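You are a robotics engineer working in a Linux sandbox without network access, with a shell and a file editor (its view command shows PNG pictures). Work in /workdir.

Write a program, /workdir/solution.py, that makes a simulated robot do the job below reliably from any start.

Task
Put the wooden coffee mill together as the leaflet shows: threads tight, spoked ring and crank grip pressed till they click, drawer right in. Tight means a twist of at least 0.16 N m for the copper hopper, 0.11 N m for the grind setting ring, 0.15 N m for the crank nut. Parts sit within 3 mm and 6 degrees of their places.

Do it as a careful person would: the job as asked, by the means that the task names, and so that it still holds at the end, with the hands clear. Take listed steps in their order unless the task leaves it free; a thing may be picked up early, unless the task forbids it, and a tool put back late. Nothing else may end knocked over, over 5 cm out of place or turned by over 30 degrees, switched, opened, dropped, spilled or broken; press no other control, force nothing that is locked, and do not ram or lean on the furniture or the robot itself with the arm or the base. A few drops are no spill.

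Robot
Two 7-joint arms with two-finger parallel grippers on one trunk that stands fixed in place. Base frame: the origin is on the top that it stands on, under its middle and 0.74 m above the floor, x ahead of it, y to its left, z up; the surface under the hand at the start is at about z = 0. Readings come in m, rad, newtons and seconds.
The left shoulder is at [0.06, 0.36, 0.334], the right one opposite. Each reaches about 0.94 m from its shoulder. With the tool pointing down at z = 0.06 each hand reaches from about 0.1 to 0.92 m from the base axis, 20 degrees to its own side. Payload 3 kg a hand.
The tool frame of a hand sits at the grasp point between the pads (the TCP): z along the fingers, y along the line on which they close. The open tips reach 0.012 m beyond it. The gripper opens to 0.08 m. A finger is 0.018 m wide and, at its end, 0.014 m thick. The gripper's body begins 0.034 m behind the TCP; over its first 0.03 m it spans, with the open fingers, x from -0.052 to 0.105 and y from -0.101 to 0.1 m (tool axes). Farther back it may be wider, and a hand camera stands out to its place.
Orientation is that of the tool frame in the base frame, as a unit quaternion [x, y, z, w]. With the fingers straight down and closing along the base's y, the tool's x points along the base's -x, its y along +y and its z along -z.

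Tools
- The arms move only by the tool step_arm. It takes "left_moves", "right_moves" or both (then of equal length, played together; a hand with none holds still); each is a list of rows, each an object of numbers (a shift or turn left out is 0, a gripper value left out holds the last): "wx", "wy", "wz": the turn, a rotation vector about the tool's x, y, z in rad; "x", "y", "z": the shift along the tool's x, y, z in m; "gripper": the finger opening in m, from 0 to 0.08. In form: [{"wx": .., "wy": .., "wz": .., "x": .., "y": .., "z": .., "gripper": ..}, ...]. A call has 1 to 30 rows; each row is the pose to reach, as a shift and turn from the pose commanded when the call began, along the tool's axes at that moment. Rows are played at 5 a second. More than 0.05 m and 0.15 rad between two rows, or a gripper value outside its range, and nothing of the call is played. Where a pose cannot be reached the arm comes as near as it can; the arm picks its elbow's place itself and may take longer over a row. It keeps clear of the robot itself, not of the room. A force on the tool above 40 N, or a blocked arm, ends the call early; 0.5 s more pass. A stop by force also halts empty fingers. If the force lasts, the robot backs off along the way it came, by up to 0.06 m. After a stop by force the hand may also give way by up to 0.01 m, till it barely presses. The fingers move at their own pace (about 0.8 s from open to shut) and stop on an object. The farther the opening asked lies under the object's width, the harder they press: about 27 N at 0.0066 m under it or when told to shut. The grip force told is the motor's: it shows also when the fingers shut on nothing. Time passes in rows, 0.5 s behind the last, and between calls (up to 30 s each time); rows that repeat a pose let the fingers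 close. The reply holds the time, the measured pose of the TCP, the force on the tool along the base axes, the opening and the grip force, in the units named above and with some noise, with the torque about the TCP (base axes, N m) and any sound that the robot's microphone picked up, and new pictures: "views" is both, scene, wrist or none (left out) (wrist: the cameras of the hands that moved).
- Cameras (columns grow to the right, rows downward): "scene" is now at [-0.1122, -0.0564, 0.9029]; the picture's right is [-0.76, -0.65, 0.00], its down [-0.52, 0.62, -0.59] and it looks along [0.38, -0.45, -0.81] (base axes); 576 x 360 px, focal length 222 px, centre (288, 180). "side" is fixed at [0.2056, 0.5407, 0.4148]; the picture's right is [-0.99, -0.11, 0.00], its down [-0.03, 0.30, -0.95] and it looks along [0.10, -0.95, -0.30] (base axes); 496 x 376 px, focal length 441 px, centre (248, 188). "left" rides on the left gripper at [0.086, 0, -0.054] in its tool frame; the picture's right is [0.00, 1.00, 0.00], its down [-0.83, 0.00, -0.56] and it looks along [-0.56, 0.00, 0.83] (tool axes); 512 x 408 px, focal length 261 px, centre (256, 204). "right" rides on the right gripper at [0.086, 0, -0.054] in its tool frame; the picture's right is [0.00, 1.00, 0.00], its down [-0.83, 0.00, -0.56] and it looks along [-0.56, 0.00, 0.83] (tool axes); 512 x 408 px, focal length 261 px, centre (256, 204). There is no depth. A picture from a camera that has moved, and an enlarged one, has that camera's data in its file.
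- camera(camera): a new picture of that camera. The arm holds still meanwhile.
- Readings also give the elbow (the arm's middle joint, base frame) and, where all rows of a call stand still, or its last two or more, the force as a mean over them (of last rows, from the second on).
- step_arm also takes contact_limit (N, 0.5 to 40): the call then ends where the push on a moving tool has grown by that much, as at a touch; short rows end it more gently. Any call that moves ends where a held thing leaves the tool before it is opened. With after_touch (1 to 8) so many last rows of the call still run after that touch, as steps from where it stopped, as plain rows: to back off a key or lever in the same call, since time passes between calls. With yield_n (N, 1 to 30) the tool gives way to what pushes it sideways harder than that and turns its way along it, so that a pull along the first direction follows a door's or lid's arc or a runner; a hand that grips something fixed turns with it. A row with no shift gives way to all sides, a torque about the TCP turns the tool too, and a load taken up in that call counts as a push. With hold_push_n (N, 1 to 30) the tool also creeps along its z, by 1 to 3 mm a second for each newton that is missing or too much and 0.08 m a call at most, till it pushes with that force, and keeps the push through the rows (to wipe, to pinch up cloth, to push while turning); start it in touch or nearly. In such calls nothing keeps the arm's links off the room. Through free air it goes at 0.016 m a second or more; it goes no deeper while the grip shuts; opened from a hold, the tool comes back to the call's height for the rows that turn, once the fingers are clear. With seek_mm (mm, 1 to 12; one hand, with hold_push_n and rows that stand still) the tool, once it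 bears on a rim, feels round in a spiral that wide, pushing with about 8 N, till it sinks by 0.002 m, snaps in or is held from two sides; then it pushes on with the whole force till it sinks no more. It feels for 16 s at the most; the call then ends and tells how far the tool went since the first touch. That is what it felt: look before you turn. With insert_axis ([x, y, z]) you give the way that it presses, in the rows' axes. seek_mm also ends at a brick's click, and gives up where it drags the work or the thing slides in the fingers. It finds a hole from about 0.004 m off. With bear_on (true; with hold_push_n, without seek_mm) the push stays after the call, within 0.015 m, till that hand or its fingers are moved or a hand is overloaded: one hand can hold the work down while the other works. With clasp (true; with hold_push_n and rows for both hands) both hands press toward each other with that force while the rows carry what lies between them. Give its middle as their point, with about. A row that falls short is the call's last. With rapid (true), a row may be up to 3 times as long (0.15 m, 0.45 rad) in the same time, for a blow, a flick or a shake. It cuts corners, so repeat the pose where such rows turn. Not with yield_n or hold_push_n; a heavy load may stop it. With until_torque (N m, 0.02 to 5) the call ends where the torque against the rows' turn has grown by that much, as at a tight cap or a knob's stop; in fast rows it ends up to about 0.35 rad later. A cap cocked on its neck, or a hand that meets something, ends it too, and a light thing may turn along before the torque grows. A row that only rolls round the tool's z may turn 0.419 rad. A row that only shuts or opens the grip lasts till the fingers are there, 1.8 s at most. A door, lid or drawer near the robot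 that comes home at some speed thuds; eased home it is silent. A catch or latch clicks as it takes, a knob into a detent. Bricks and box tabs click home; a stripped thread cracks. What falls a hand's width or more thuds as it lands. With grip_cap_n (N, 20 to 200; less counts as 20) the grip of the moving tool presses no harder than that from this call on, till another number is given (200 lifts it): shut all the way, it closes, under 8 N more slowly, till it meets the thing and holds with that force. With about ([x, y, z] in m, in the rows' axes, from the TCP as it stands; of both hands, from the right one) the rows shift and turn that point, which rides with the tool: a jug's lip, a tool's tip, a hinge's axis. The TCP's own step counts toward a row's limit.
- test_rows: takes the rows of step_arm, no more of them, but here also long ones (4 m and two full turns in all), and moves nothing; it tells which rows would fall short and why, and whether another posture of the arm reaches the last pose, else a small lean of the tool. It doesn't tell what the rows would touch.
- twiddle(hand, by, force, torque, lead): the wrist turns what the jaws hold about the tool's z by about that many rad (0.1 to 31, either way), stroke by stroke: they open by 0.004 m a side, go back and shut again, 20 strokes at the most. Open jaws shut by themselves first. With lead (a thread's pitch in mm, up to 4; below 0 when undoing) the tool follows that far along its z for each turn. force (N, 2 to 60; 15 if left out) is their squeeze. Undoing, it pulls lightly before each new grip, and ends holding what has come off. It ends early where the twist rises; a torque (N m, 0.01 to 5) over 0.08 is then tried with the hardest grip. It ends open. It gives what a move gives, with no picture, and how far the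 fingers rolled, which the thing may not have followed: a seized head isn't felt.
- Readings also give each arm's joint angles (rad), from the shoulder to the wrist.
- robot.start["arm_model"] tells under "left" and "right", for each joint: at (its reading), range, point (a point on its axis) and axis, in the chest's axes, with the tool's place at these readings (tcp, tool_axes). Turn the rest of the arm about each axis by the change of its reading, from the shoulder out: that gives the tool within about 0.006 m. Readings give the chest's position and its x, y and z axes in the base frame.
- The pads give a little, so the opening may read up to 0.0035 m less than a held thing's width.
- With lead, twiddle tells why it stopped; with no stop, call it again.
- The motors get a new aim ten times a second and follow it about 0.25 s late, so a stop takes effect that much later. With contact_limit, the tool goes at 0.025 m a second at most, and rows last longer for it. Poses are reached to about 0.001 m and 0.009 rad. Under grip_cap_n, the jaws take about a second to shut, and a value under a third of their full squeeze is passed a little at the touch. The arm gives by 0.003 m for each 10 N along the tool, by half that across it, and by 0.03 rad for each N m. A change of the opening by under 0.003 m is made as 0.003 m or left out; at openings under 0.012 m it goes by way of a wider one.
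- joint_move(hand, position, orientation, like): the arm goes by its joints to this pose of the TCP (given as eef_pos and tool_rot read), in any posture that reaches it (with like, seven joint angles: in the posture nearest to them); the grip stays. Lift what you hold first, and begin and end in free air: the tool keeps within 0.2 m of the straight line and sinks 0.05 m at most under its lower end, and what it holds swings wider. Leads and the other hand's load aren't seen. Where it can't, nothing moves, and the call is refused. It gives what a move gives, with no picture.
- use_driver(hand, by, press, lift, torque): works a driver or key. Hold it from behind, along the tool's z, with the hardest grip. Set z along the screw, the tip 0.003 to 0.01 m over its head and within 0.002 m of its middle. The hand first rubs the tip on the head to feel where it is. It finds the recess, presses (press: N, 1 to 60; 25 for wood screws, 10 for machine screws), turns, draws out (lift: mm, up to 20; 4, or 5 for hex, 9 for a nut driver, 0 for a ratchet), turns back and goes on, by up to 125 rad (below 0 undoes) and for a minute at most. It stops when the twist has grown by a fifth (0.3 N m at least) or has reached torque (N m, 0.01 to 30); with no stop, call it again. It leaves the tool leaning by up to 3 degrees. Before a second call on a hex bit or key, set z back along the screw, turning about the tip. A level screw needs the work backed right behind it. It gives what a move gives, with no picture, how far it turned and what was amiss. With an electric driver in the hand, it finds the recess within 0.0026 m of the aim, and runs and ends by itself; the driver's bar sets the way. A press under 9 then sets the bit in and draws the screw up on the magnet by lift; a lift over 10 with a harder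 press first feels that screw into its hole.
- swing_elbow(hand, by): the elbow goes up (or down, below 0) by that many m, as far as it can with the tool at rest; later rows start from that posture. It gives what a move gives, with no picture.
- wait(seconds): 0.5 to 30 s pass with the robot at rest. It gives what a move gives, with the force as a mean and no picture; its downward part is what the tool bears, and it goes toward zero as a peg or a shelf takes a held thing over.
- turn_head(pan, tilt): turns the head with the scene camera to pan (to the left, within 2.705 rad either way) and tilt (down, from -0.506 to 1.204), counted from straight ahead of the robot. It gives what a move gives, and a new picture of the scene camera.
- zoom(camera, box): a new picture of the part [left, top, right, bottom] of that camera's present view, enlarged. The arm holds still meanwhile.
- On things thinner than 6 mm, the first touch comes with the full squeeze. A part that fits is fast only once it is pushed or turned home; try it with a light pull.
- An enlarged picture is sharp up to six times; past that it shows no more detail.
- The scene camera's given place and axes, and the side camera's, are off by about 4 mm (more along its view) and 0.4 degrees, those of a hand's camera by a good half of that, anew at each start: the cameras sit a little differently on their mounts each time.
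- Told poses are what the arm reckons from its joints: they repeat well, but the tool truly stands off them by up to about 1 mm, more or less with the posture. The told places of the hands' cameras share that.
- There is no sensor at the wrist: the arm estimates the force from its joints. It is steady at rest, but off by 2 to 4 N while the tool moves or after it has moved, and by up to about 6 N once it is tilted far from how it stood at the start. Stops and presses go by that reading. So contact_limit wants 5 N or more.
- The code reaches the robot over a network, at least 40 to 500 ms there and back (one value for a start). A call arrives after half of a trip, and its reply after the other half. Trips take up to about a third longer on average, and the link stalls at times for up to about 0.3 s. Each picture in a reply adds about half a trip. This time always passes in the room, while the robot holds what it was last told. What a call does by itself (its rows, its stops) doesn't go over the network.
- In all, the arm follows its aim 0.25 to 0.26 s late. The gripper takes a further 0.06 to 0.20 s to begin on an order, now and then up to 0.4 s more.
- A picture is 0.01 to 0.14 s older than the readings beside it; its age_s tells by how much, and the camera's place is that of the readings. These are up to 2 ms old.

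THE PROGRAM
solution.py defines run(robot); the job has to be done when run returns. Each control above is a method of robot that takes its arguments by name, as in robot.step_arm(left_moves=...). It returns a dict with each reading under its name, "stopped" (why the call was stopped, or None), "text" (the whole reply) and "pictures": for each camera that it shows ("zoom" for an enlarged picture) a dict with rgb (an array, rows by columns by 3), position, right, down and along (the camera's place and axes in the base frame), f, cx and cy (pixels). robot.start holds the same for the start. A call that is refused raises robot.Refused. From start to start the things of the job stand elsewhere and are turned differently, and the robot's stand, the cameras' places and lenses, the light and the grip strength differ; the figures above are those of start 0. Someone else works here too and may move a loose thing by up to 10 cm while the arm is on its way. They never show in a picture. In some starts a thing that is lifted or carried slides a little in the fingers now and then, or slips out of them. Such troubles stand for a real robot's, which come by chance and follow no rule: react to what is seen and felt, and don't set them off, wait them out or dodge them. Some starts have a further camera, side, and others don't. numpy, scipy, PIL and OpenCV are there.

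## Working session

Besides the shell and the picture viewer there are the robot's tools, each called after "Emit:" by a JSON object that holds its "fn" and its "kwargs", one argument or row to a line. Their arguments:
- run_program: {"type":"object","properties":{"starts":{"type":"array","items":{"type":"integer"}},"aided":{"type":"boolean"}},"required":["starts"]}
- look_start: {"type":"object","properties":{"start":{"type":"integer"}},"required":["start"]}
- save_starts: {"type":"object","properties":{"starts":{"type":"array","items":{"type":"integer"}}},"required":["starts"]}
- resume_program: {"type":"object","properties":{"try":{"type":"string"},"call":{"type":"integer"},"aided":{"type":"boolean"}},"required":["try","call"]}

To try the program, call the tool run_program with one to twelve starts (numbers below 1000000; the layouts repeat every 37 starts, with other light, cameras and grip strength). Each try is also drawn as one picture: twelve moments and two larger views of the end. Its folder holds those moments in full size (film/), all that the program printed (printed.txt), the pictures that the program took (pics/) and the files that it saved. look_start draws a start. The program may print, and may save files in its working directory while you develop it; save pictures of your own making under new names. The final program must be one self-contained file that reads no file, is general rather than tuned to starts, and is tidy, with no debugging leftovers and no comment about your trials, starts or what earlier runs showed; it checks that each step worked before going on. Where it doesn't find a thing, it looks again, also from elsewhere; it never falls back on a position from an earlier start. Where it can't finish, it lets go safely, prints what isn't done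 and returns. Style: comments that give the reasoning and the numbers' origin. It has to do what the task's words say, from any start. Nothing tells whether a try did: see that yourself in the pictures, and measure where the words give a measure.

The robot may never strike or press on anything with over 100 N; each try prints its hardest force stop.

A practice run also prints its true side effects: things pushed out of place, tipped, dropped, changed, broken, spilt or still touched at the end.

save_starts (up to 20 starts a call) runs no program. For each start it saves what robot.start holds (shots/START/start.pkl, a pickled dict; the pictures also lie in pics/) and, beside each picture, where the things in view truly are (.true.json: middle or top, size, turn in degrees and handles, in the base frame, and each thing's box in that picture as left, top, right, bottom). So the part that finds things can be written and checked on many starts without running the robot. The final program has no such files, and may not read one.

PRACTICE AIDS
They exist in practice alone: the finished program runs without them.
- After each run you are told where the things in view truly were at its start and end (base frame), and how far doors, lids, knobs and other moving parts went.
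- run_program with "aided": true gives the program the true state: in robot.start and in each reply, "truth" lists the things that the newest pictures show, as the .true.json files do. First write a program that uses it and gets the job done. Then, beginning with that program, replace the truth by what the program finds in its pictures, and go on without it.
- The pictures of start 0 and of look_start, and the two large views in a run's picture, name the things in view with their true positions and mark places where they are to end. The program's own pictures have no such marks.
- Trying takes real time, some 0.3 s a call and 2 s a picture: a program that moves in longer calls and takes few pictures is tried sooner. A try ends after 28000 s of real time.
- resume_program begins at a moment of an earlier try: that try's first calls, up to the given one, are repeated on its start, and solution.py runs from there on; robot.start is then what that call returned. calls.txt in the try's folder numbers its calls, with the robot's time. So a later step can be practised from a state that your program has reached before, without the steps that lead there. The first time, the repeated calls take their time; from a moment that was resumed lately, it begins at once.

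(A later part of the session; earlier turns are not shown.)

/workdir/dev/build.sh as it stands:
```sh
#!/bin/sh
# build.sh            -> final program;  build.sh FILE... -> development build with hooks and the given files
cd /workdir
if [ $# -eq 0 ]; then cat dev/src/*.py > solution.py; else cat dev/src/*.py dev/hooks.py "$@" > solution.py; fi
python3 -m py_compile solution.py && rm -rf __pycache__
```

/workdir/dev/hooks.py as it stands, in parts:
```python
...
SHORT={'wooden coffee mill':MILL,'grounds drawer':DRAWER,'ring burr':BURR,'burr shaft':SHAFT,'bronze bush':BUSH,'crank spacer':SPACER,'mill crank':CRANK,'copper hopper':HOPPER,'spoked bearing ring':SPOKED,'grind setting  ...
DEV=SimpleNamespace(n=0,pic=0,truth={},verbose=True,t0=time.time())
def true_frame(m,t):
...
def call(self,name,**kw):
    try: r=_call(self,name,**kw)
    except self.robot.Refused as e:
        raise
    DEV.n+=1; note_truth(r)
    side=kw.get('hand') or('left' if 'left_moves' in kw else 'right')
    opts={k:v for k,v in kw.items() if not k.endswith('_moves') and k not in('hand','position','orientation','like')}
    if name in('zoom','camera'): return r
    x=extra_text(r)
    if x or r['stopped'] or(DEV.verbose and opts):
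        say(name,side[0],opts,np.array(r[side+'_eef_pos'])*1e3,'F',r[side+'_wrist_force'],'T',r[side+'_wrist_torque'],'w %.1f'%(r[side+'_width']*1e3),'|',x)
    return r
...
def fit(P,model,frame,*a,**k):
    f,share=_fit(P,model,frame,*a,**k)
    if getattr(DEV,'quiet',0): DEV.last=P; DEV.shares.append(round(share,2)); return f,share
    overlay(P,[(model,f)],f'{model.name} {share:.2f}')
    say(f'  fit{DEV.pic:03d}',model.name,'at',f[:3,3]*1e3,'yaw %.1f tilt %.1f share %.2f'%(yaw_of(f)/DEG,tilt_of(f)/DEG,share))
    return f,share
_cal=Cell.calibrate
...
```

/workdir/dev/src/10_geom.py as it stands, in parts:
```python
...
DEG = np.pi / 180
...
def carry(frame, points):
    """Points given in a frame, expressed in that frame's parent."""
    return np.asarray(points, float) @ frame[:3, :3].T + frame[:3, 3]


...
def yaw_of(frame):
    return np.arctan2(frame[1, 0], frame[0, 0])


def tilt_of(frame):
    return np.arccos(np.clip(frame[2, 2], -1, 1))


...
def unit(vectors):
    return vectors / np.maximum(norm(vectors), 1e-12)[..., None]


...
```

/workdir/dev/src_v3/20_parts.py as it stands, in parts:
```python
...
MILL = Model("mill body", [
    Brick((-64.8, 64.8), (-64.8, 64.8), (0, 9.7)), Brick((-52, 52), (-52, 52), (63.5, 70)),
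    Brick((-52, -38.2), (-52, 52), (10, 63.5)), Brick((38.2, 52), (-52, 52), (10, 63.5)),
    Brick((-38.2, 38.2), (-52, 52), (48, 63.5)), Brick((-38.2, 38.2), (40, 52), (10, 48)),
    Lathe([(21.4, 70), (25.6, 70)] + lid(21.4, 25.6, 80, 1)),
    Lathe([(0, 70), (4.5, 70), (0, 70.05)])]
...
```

```bash
cd /workdir; cat dev/src/65_survey.py dev/src/40_vision.py
```

```text
# --------------------------------------------------------------------------------------
# Finding the room and the parts: with the head first, then with the hand cameras where the
# robot or a large part was in the way.
# --------------------------------------------------------------------------------------
SURE = 0.66         # merit at which a part counts as found; one in full view gives 0.75 and more
TILE = np.array([96, 60])       # the head's picture is sharp up to six times
UPSIDE_DOWN = turn(1, np.pi)
TOP_HEAVY = (BUSH, GRIP)        # these fall over by themselves
SHAFT_IN_HOLDER = 3.5 * MM


def robot_blocks(arms):
    """The robot's own post and the feet of its arms."""
    blocks = [round_block(np.eye(4), 0.05, (0, 0.2)), box_block(np.eye(4), (-0.2, 0.02), (-0.05, 0.05), (0, 0.75))]
    for arm in arms:
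        foot = upright(*arm.shoulder[:2])
        blocks += [round_block(foot, 0.075, (0, 0.27)), box_block(foot, (-0.16, 0.05), (-0.095, 0.095), (0, 0.1))]
    return blocks


class Finder(Hands):
    def __init__(self, cell):
        super().__init__(cell)
        self.pans = itertools.cycle((0, -0.15, 0.1))
        self.leaflets = []

    # ---- the room ----
    def unfold(self):
        """Parks the arms before anything is known: each stays within the room that it takes now and at rest."""
        cell = self.cell
        for arm in cell.arms:
            hand = arm.hand_balls(OPEN)
            links, tips = arm.balls(np.array([arm.joints, REST]), hand)
            centres = np.concatenate([links[:, ~UPPER_ARM], tips], 1)
            radii = np.r_[LINK_BALLS[~UPPER_ARM, 3], hand[:, 3]][:, None] + 0.025
            low, high = (centres - radii).min((0, 1)), (centres + radii).max((0, 1))
            cell.fixtures = robot_blocks(cell.arms) + [
                box_block(np.eye(4), (high[0], 2), (-2, 2), (0, 2)), box_block(np.eye(4), (-2, 2), (-2, low[1]), (0, 2)),
                box_block(np.eye(4), (0.15, 2), (-2, 2), (0, min(low[2], SHEET[2][2] * MM)))]
            arm.park()

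    def see_room(self, picture):
        """Finds the yellow tape that marks off this workplace, and the leaflets on either side of it."""
        ys = np.arange(-0.45, 0.45, 2 * MM)
        grid = np.stack(np.broadcast_arrays(np.arange(0.15, 0.6, 0.01)[:, None], ys, 0), -1)
        yellow = picture.at(picture.tone[..., 1] - picture.tone[..., 2], picture.project(grid))
        stripe = ndimage.uniform_filter1d(np.median(yellow[:, 9:-9] - np.maximum(yellow[:, :-18], yellow[:, 18:]), 0), 5)
        if stripe.max() < 0.15:
            raise Trouble("the yellow tape is not in view")
        tape, leaflets = ys[9 + stripe.argmax()], []
        for aside in (-0.29, 0.27):
            frame = upright(0.5, tape + aside)
            frame, _ = best_turn(picture, LEAFLET, frame, frame[:3, 3], np.arange(-10, 11) * DEG, 0.13, 4 * MM)
            frame, share = fit(picture, LEAFLET, frame, frame, [0.01, 0.01, 0, 0, 0, 0.05], 8 * MM)
            if share < GOOD_FIT:
                raise Trouble("a leaflet is not in view")
            leaflets.append(frame)
        self.furnish(tape, leaflets)

    def furnish(self, tape, leaflets):
        """Sets up what must not be touched. The distances were measured in pictures of the bench."""
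        cell = self.cell
        self.leaflets = leaflets
        # From where the tape passes the neighbour's leaflet: walls, two cups, the rest of their kit.
        mark = upright(leaflets[1][0, 3], tape)
        cell.tape, cell.wall, cell.front = tape, tape - 0.705, mark[0, 3] + 0.195
        cell.fixtures = robot_blocks(cell.arms) + [
            box_block(mark, (-2, 2), (-2, -0.705), (0, 2)), box_block(mark, (0.195, 2), (-2, 2), (0, 2)),
            round_block(mark @ upright(-0.09, 0.083), 0.052, (0, 0.07)),
            round_block(mark @ upright(-0.22, 0.072), 0.052, (0, 0.072)),
            box_block(mark, (-0.36, 0.2), (0.13, 0.75), (0, 0.075)), box_block(mark, (-0.13, 0.2), (0.2, 0.75), (0, 0.16))]
        for frame in leaflets:
            cell.fixtures += [box_block(frame @ pose(rot=turn(1, 30 * DEG)), (-0.004, 0.03), (-0.21, 0.21), (0, 0.31)),
                              box_block(frame, (0, 0.2), (-0.21, 0.21), (0, 0.005))]

    # ---- the parts ----
    @property
    def area(self):
        return [(0.0, self.cell.front - 0.01), (self.cell.wall + 0.01, self.cell.tape + 0.13)]

    def missing(self):
        return [self.cell.things[model] for model in MATERIALS if self.cell.things[model].frame is None]

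    def overview(self):
        """One sharp picture of the workplace, put together from enlarged ones of the head camera."""
        cell = self.cell
        for arm in cell.arms:
            arm.park()
        shot = cell.call("turn_head", pan=next(self.pans), tilt=1.1)["pictures"]["scene"]
        whole = Picture(shot, shifted(told_camera(shot), cell.head_error))
        if cell.tape is None:
            self.see_room(whole)
        corners = whole.project(np.array(list(itertools.product(*self.area, [0]))))
        counts = np.minimum(np.ceil(np.ptp(corners, axis=0) / TILE), whole.size // TILE).astype(int)
        first = np.clip(corners.min(0), 0, whole.size - counts * TILE).astype(int)
        tiles = [[cell.call("zoom", camera="scene", box=[int(n) for n in (u, v, u + TILE[0], v + TILE[1])])
                  ["pictures"]["zoom"] for u in first[0] + TILE[0] * np.arange(counts[0])]
                 for v in first[1] + TILE[1] * np.arange(counts[1])]
        rgb = np.vstack([np.hstack([tile["rgb"] for tile in row]) for row in tiles])
        return Picture(dict(tiles[0][0], rgb=rgb), whole.camera)

    def scan(self, picture, viewer):
        """Makes a picture ready to be searched; viewer is the arm whose camera took it, if any."""
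        cell, balls = self.cell, []
        for arm in cell.arms:
            hand = arm.hand_balls(arm.width)
            if arm is viewer:
                hand = hand[len(HAND_BALLS):]
            links, tips = arm.balls(arm.joints, hand)
            balls += [np.c_[tips, hand[:, 3] + 5 * MM], np.c_[links, LINK_BALLS[:, 3]]]
        blocks = [(frame, half, radius) for frame, half, radius in cell.fixtures if half[2] < 0.2]
        blocks += [block for thing in cell.standing() for block in thing.blocks]
        return Scan(picture, np.vstack(balls), blocks, self.area, cell.tape)

    def find_in(self, scan, thing, viewer):
        """The best (pose, merit) that a scan gives for a part."""
        model, holder = thing.model, self.cell.things[HOLDER]
        if model is SHAFT:
            options = [scan.find(SHAFT, [SHAFT.on_side])] if thing.hint is not None else []
            if holder.frame is not None:
                frame = holder.frame @ pose((0, 0, SHAFT_IN_HOLDER))
                thing.hint = frame[:3, 3] if thing.hint is None else thing.hint
                options.append(fit(scan.picture, SHAFT, frame, frame, [2 * MM, 2 * MM, 0, DEG, DEG, 0]))
            return max(options, key=lambda option: option[1], default=(None, 0.0))
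        if not model.round or (thing.hint is None and model not in TOP_HEAVY):
            return scan.find(model, [np.eye(3)])
        # Burr and spacer are the same either way up.
        rots = [np.eye(3), model.on_side] + [UPSIDE_DOWN] * (model not in (BURR, SPACER))
        frame, merit = scan.find(model, rots)
        if viewer and merit > SURE - 0.1:
            # From afar a fallen part looks much like a standing one.
            closer = self.cell.look(viewer, carry(frame, model.middle), model.size + 0.05)
            return self.scan(closer, viewer).find(model, rots)
        return frame, merit

    def search_in(self, picture, viewer=None):
        """Looks for the missing parts in a picture; gives its scan."""
        scan = self.scan(picture, viewer)
        for thing in self.missing():
            frame, merit = self.find_in(scan, thing, viewer)
            # A small shape also fits on a corner of a large thing that is not found yet.
            if merit > SURE + 0.07 * (self.missing()[0].model.size > max(thing.model.size, 0.1)):
                thing.frame = frame
                scan.cover(thing.blocks)
                picture.screens += [(solid, frame) for solid in thing.model.solids]
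        for model in TOP_HEAVY if viewer is None else []:
            thing = self.cell.things[model]
            if thing in self.cell.loose():
                thing.lose(thing.middle)
        return scan

    def search_table(self, scan=None):
        """Takes the hand cameras over the table till nothing is missing; scan is one already made."""
        cell = self.cell
        places = np.array(list(itertools.product(*(np.arange(low, high, 0.02) for low, high in self.area), [0.01])))
        places = places[Blocks(cell.fixtures).distance(places) > 0.015]
        for distance in (0.3, 0.24):
            unseen, tried = places if scan is None else places[~scan.sees(places)], []
            while self.missing():
                # First where a part was lost, else where the most is left to be seen.
                hinted = [thing for thing in self.missing() if thing.hint is not None and thing not in tried]
                unseen = unseen[cell.blocks().distance(unseen) > 0.009]
                if hinted:
                    point, tried = np.r_[hinted[0].hint[:2], 0.01], tried + hinted[:1]
                elif len(unseen):
                    point = unseen[cKDTree(unseen).query_ball_point(unseen, 0.1, return_length=True).argmax()]
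                else:
                    break
                unseen = unseen[norm(unseen - point) > 0.03]
                arm = self.face(point, distance, cell.arms, self.clear_headings(point))
                if arm:
                    arm.fingers(OPEN)
                    unseen = unseen[~self.search_in(cell.look(arm, point, distance), arm).sees(unseen)]
            # The second round takes nothing for granted: a part may be anywhere, any way up.
            scan = None
            for thing in self.missing():
                thing.lose(places.mean(0) if thing.hint is None else thing.hint)
        if self.missing():
            raise Trouble(f"the {self.missing()[0]} is nowhere to be seen")

    def clear_headings(self, point):
        """The headings along which a hand camera has nothing between itself and a point."""
        back = -hand_rot(0) @ self.cell.mount[self.cell.right][:3, 2]
        lines = point + np.arange(0.02, 0.3, 0.01)[:, None, None] * (turn(2, YAWS) @ back)
        room = np.minimum(self.cell.blocks().distance(lines).min(0), 0.02)
        return YAWS[room >= min(room.max(), 0.012) - 0.005]

    def open_sides(self, picture, quarters):
        """Of these quarter turns of the mill, those that a picture leaves possible for its opening."""
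        unseen = []
        for quarter in quarters:
            frame = self.cell.mill.frame @ upright(0, 0, 0, quarter * np.pi / 2)
            own, normals = picture.outline(POSTS, frame)
            if len(own) < 20 or unit(carry(inverse(frame), picture.eye) - POSTS.middle)[1] > -0.25:
                unseen.append(quarter)
            elif picture.agreement(picture.project(carry(frame, own)), normals, 1.5).mean() > 0.5:
                return [quarter]
        return unseen

    def see_opening(self):
        """Looks at the mill's sides till the open one is known; from above all four are alike."""
        cell = self.cell
        ahead = yaw_of(cell.mill.frame) + np.pi / 2
        quarters = sorted(range(4), key=lambda quarter: -np.cos(ahead + quarter * np.pi / 2))
        for quarter in list(quarters):
            if quarter in quarters and len(quarters) > 1:
                headings = ahead + np.array([0, -25, 25, -45, 45]) * DEG + quarter * np.pi / 2
                arm = self.face(cell.mill.middle, 0.21, cell.arms, headings)
                if arm:
                    quarters = self.open_sides(self.see_mill(arm), quarters)
        if len(quarters) != 1:
            raise Trouble("the mill's opening is not seen")
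        cell.set_mill(cell.mill.frame @ upright(0, 0, 0, quarters[0] * np.pi / 2))

    def survey(self):
        cell = self.cell
        if cell.tape is None:
            self.unfold()
        scan = self.search_in(self.overview())
        for arm in cell.arms:
            cell.calibrate(arm)
        if cell.mill.frame is not None and not cell.head_error.any():
            # The head's camera is off by up to a centimetre at the table; a hand's tells by how much.
            by_head = cell.mill.frame
            self.inspect(cell.arms)
            cell.head_error = (cell.mill.frame - by_head)[:3, 3] * (1, 1, 0)
            for thing in cell.standing([cell.mill]):
                thing.frame = shifted(thing.frame, cell.head_error)
            self.furnish(cell.tape + cell.head_error[1], [shifted(frame, cell.head_error) for frame in self.leaflets])
        self.search_table(scan)
        self.see_opening()

    def survey_again(self):
        """Forgets where the loose things were and finds them anew; someone may have moved any of them."""
        cell = self.cell
        picture = self.overview()
        for reach, yaw_reach in ((0.015, 4 * DEG), (0.11, 40 * DEG)):
            frame, share = cell.search(picture, cell.assembly(), cell.mill.frame, reach, yaw_reach)
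            if share > SURE:
                cell.set_mill(frame)
                break
        for thing in cell.standing(cell.fitted):
            thing.lose(thing.middle if thing.lies else thing.hint)
        self.search_table(self.search_in(picture))

# --------------------------------------------------------------------------------------
# Seeing. There is no depth, so a part is placed by laying its shape's edges on the edges
# in the picture.
# --------------------------------------------------------------------------------------
class Picture:
    def __init__(self, shot, camera, fingers=(), tool=None):
        self.rgb = shot["rgb"]
        self.focal, self.centre = shot["f"], np.array([shot["cx"], shot["cy"]])
        self.camera = camera        # pose: x right, y down, z along the view
        self.fingers = list(fingers)
        self.screens = list(fingers)    # (solid, pose) pairs known to stand in the view
        self.tool = tool
        self.size = np.array(self.rgb.shape[1::-1])
        self.blind = np.zeros(self.rgb.shape[:2], bool)     # where the robot is in the way
        # In logarithms an edge is as strong in shade as in light; the 30 tames dark grain.
        self.tone = np.log(self.rgb.astype(np.float32) + 30)
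        self.blurs, self.slopes = {}, {}

    @property
    def eye(self):
        return self.camera[:3, 3]

    def project(self, points):
        local = (points - self.eye) @ self.camera[:3, :3]
        return self.centre + self.focal * local[..., :2] / np.maximum(local[..., 2:], 1e-3)

    def rays(self, pixels):
        local = np.concatenate([(pixels - self.centre) / self.focal, np.ones(pixels.shape[:-1] + (1,))], -1)
        return unit(local @ self.camera[:3, :3].T)

    def at(self, layer, pixels):
        """The values that a layer of the picture has at these pixels."""
        columns, rows = (pixels[..., k].clip(0, self.size[k] - 1).astype(int) for k in (0, 1))
        return layer.reshape(-1, *layer.shape[2:]).take(rows * self.size[0] + columns, 0)

    def motion(self, points, shifts):
        """How the points' pixels move when the points move by small shifts."""
        return (self.project(points + shifts * 1e-5) - self.project(points)) * 1e5

    def shows(self, pixels, border=2):
        inside = abs(pixels - self.size / 2) < self.size / 2 - border
        return inside[..., 0] & inside[..., 1] & ~self.at(self.blind, pixels)

    def pixel_size(self, point):
        return (point - self.eye) @ self.camera[:3, 2] / self.focal

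    def blurred(self, sigma):
        sigma = max(0.75, round(sigma * 2) / 2)
        if sigma not in self.blurs:
            self.blurs[sigma] = cv2.GaussianBlur(self.tone, (0, 0), sigma)
        return self.blurs[sigma]

    def slope(self, sigma):
        """Per pixel, the edge strength (0 to 1) times the cosine and sine of twice its direction."""
        sigma = max(0.75, round(sigma * 2) / 2)
        if sigma not in self.slopes:
            gx, gy = (cv2.Sobel(self.blurred(sigma), -1, k, 1 - k) * (sigma + 0.7) / 8 for k in (1, 0))
            pair = np.stack([(gx * gx - gy * gy).sum(2), 2 * (gx * gy).sum(2)], -1)
            power = norm(pair)[..., None]
            self.slopes[sigma] = pair / (power + FAINT_EDGE ** 2)
        return self.slopes[sigma]

    def outline(self, model, frame, screens=()):
        """The visible edge points of a part (in its own frame) and their normals in the picture."""
        found = []
        for solid in model.solids:
            points, directions, outward = solid.edges(carry(inverse(frame @ solid.frame), self.eye))
            rot = solid.frame[:3, :3].T
            found.append((carry(solid.frame, points), directions @ rot, outward @ rot))
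        own, directions, outward = (np.vstack(arrays) for arrays in zip(*found))
        points = carry(frame, own)
        keep = self.shows(self.project(points)) & (points[:, 2] > -0.002)
        solids = [(solid, frame) for solid in model.solids] + list(screens) + self.screens
        keep[keep] = ~hidden(self.eye, carry(frame, own + 0.0003 * outward)[keep], solids)
        heading = unit(self.motion(points[keep], unit(directions[keep]) @ frame[:3, :3].T))
        return own[keep], heading[:, ::-1] * (1, -1)

    def nearest_edges(self, pixels, normals, reach):
        """Along each normal: how far off the best edge lies (px), and its strength (0 to 1)."""
        sigma = reach / 5
        steps = np.linspace(-reach, reach, 21)
        where = (pixels[:, None] + steps[:, None] * normals[:, None] - 0.5).astype(np.float32)
        strip = cv2.remap(self.blurred(sigma), where[..., 0], where[..., 1], cv2.INTER_CUBIC,
                          borderMode=cv2.BORDER_REPLICATE)
        slope = norm(np.gradient(strip, steps, axis=1)) * (max(sigma, 0.75) + 0.7)
        left, middle, right = slope[:, :-2], slope[:, 1:-1], slope[:, 2:]
        appeal = np.where((middle >= left) & (middle > right), np.sqrt(middle), 0)
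        best = (appeal * np.exp(-1.5 * (steps[1:-1] / reach) ** 2)).argmax(1)
        rows = np.arange(len(best))
        left, middle, right, appeal = (a[rows, best] for a in (left, middle, right, appeal))
        vertex = np.clip((right - left) / (2 * (2 * middle - left - right) + 1e-9), -1, 1)
        strength = (appeal > 0) * middle ** 2 / (middle ** 2 + FAINT_EDGE ** 2)
        return steps[best + 1] + vertex * (steps[1] - steps[0]), strength

    def agreement(self, pixels, normals, sigma):
        """How well edges of the right direction run through these pixels (0 to 1 each)."""
        pair = self.at(self.slope(sigma), pixels)
        return np.maximum(pair[..., 0] * (normals[..., 0] ** 2 - normals[..., 1] ** 2)
                          + pair[..., 1] * 2 * normals[..., 0] * normals[..., 1], 0)


FAINT_EDGE = 0.05       # an edge of this slope counts half: well above wood grain and noise
SIZE_ERROR = 0.12 * MM  # how well the models' radii are known
FEW_POINTS = 12         # with less of an outline in view, a part counts as hidden


def nudged(frame, axes, change):
    """The frame after a small shift and turn (six numbers) along and about the given axes."""
    rot = axes[:3, :3]
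    return shifted(swung(frame, axes[:3, 3], rot @ change[3:]), rot @ change[:3])


def adjust(sightings, place, spread, reaches, guess=0.0):
    """Finds the numbers that lay the outlines best on the pictures' edges.

    sightings: (picture, model) pairs. place(numbers): the pose for each of them. spread: how
    far from zero each number is expected (0: it is fixed). reaches: how far an edge is
    looked for in each round. Gives the numbers and the share of the outlines that found an edge."""
    spread = np.asarray(spread, float)
    free, numbers = np.flatnonzero(spread), np.zeros(len(spread)) + guess
    for reach in reaches:
        outlines = [picture.outline(model, frame)
                    for (picture, model), frame in zip(sightings, place(numbers))]
        used = [k for k, (own, _) in enumerate(outlines) if len(own)]
        if not used:
            return numbers, 0.0
        for _ in range(3):
            frames = place(numbers)
            moved = [place(numbers + 1e-5 * np.eye(len(spread))[k]) for k in free]
            rows, gaps, weights, close = [], [], [], []
            for k in used:
                picture, (own, normals) = sightings[k][0], outlines[k]
                pixels = picture.project(carry(frames[k], own))
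                grain = picture.pixel_size(carry(frames[k], own.mean(0)))
                span = max(reach / grain, 2.5)
                gap, strength = picture.nearest_edges(pixels, normals, span)
                rows.append(np.array([((picture.project(carry(other[k], own)) - pixels) * normals).sum(1)
                                      for other in moved]).T * 1e5)
                gaps.append(gap)
                # Neighbouring points share their errors, so one counts as good to a quarter
                # of a millimetre or one pixel only.
                weights.append(strength / (1 + (gap / (0.4 * span)) ** 2) ** 2
                               / max(0.25 * MM / grain, 1) ** 2)
                close.append(strength * (abs(gap) < max(0.35 * MM / grain, 1.2)))
            rows, gaps, weights = np.vstack(rows), np.concatenate(gaps), np.concatenate(weights)
            normal = rows.T @ (rows * weights[:, None]) + np.diag(spread[free] ** -2)
            numbers[free] += np.linalg.solve(normal, rows.T @ (weights * gaps)
                                             - numbers[free] / spread[free] ** 2)
    return numbers, float(np.concatenate(close).mean())


def best_shift(picture, model, frame, axes, reach, step):
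    """Tries shifts on a grid along the given axes; gives the best pose and its score."""
    ticks = np.arange(-int(reach / step), int(reach / step) + 1) * step
    shifts = np.array(list(itertools.product(ticks, repeat=len(axes)))) @ axes
    own, normals = picture.outline(model, frame)
    if len(own) < FEW_POINTS:
        return frame, 0.0
    every = slice(None, None, 1 + len(own) // 250)
    points = carry(frame, own[every])
    pixels = picture.project(points + shifts[:, None])
    sigma = 0.45 * step / picture.pixel_size(points.mean(0))
    scores = (picture.agreement(pixels, normals[every], sigma) * picture.shows(pixels)).mean(1)
    return shifted(frame, shifts[scores.argmax()]), scores.max()


def best_turn(picture, model, frame, centre, yaws, reach, step):
    """The same for several turns about the upright through a centre, with shifts on the level."""
    return max((best_shift(picture, model, swung(frame, centre, yaw * UP), np.eye(3)[:2], reach, step)
                for yaw in yaws), key=lambda found: found[1])


def fit(picture, model, frame, axes, spread, reach=2 * MM, start=None):
    """Moves a part along and about the axes till it fits the picture.

    frame is where it is expected and spread how sure that is; start is a better first guess.
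    Gives the pose, and the share of its outline that lies on edges."""
    # A model a tenth of a millimetre too large looks like a part nearer to the camera. A
    # seventh number, a shift along the line of sight, takes that up and is then dropped.
    own = picture.outline(model, frame if start is None else start)[0]
    if len(own) < FEW_POINTS:
        return frame, 0.0
    sight = carry(frame, own.mean(0)) - picture.eye
    spread = np.r_[spread, SIZE_ERROR / norm(own.std(0))]
    guess = np.zeros(7)
    if start is not None:
        change = inverse(axes) @ start @ inverse(frame) @ axes
        guess[:6] = np.r_[change[:3, 3], rotvec_of(change[:3, :3])]
    numbers, share = adjust([(picture, model)], lambda n: [shifted(nudged(frame, axes, n[:6]), n[6] * sight)],
                            spread, reach * np.array([1, 0.5, 0.25]), guess)
    return nudged(frame, axes, numbers[:6]), share
```

```bash
cd /workdir; cat shots/8/pics/*scene.true.json | head -c 700; echo; python3 - <<'E'
import re
s=open('dev/hooks.py').read()
s=s.replace("""'yaw %.1f tilt %.1f share %.2f'%(yaw_of(f)/DEG,tilt_of(f)/DEG,share))
    return f,share""","""'yaw %.1f tilt %.1f share %.2f'%(yaw_of(f)/DEG,tilt_of(f)/DEG,share),off_truth(P,model,f))
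    return f,share
def off_truth(P,model,f):
    t=DEV.truth.get(MILL if model.name=='mill' else model)
    if not t: return ''
    m=MILL if model.name=='mill' else model
    d=(carry(f,m.middle*np.array([not m.round,not m.round,1]))[:2]-t['centre'][:2])*1e3
    v=unit(P.camera[:2,2]); return 'ERR %s along %.1f side %s'%(d.round(1),d@v,DEV.cam)""")
s=s.replace("    if name in('zoom','camera'): return r","    if name in('zoom','camera'): DEV.cam=kw['camera'][0]; return r")
s=s.replace("verbose=True,t0","verbose=True,cam='',t0")
open('dev/hooks.py','w').write(s)
E
dev/build.sh dev/x10.py
```

```text
{"time_s": 0.0, "things": [{"name": "wooden coffee mill", "centre": [0.419, -0.117, 0.04], "size": [0.13, 0.13, 0.08], "yaw": -86.0, "tilt": 0, "foot_top_z": [0.0, 0.08], "box": [198, 146, 245, 192]}, {"name": "grounds drawer", "centre": [0.246, -0.372, 0.022], "size": [0.088, 0.114, 0.044], "yaw": 53.0, "tilt": 0, "foot_top_z": [0.0, 0.044], "box": [289, 151, 312, 180]}, {"name": "ring burr", "centre": [0.27, -0.203, 0.01], "size": [0.042, 0.042, 0.02], "yaw": -18.0, "tilt": 0, "foot_top_z": [0.0, 0.02], "box": [256, 179, 267, 191]}, {"name": "burr shaft", "centre": [0.457, -0.237, 0.066], "size": [0.028, 0.028, 0.125], "yaw": -95.0, "tilt": 0, "foot_top_z": [0.004, 0.129], "box": [237, 129
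```

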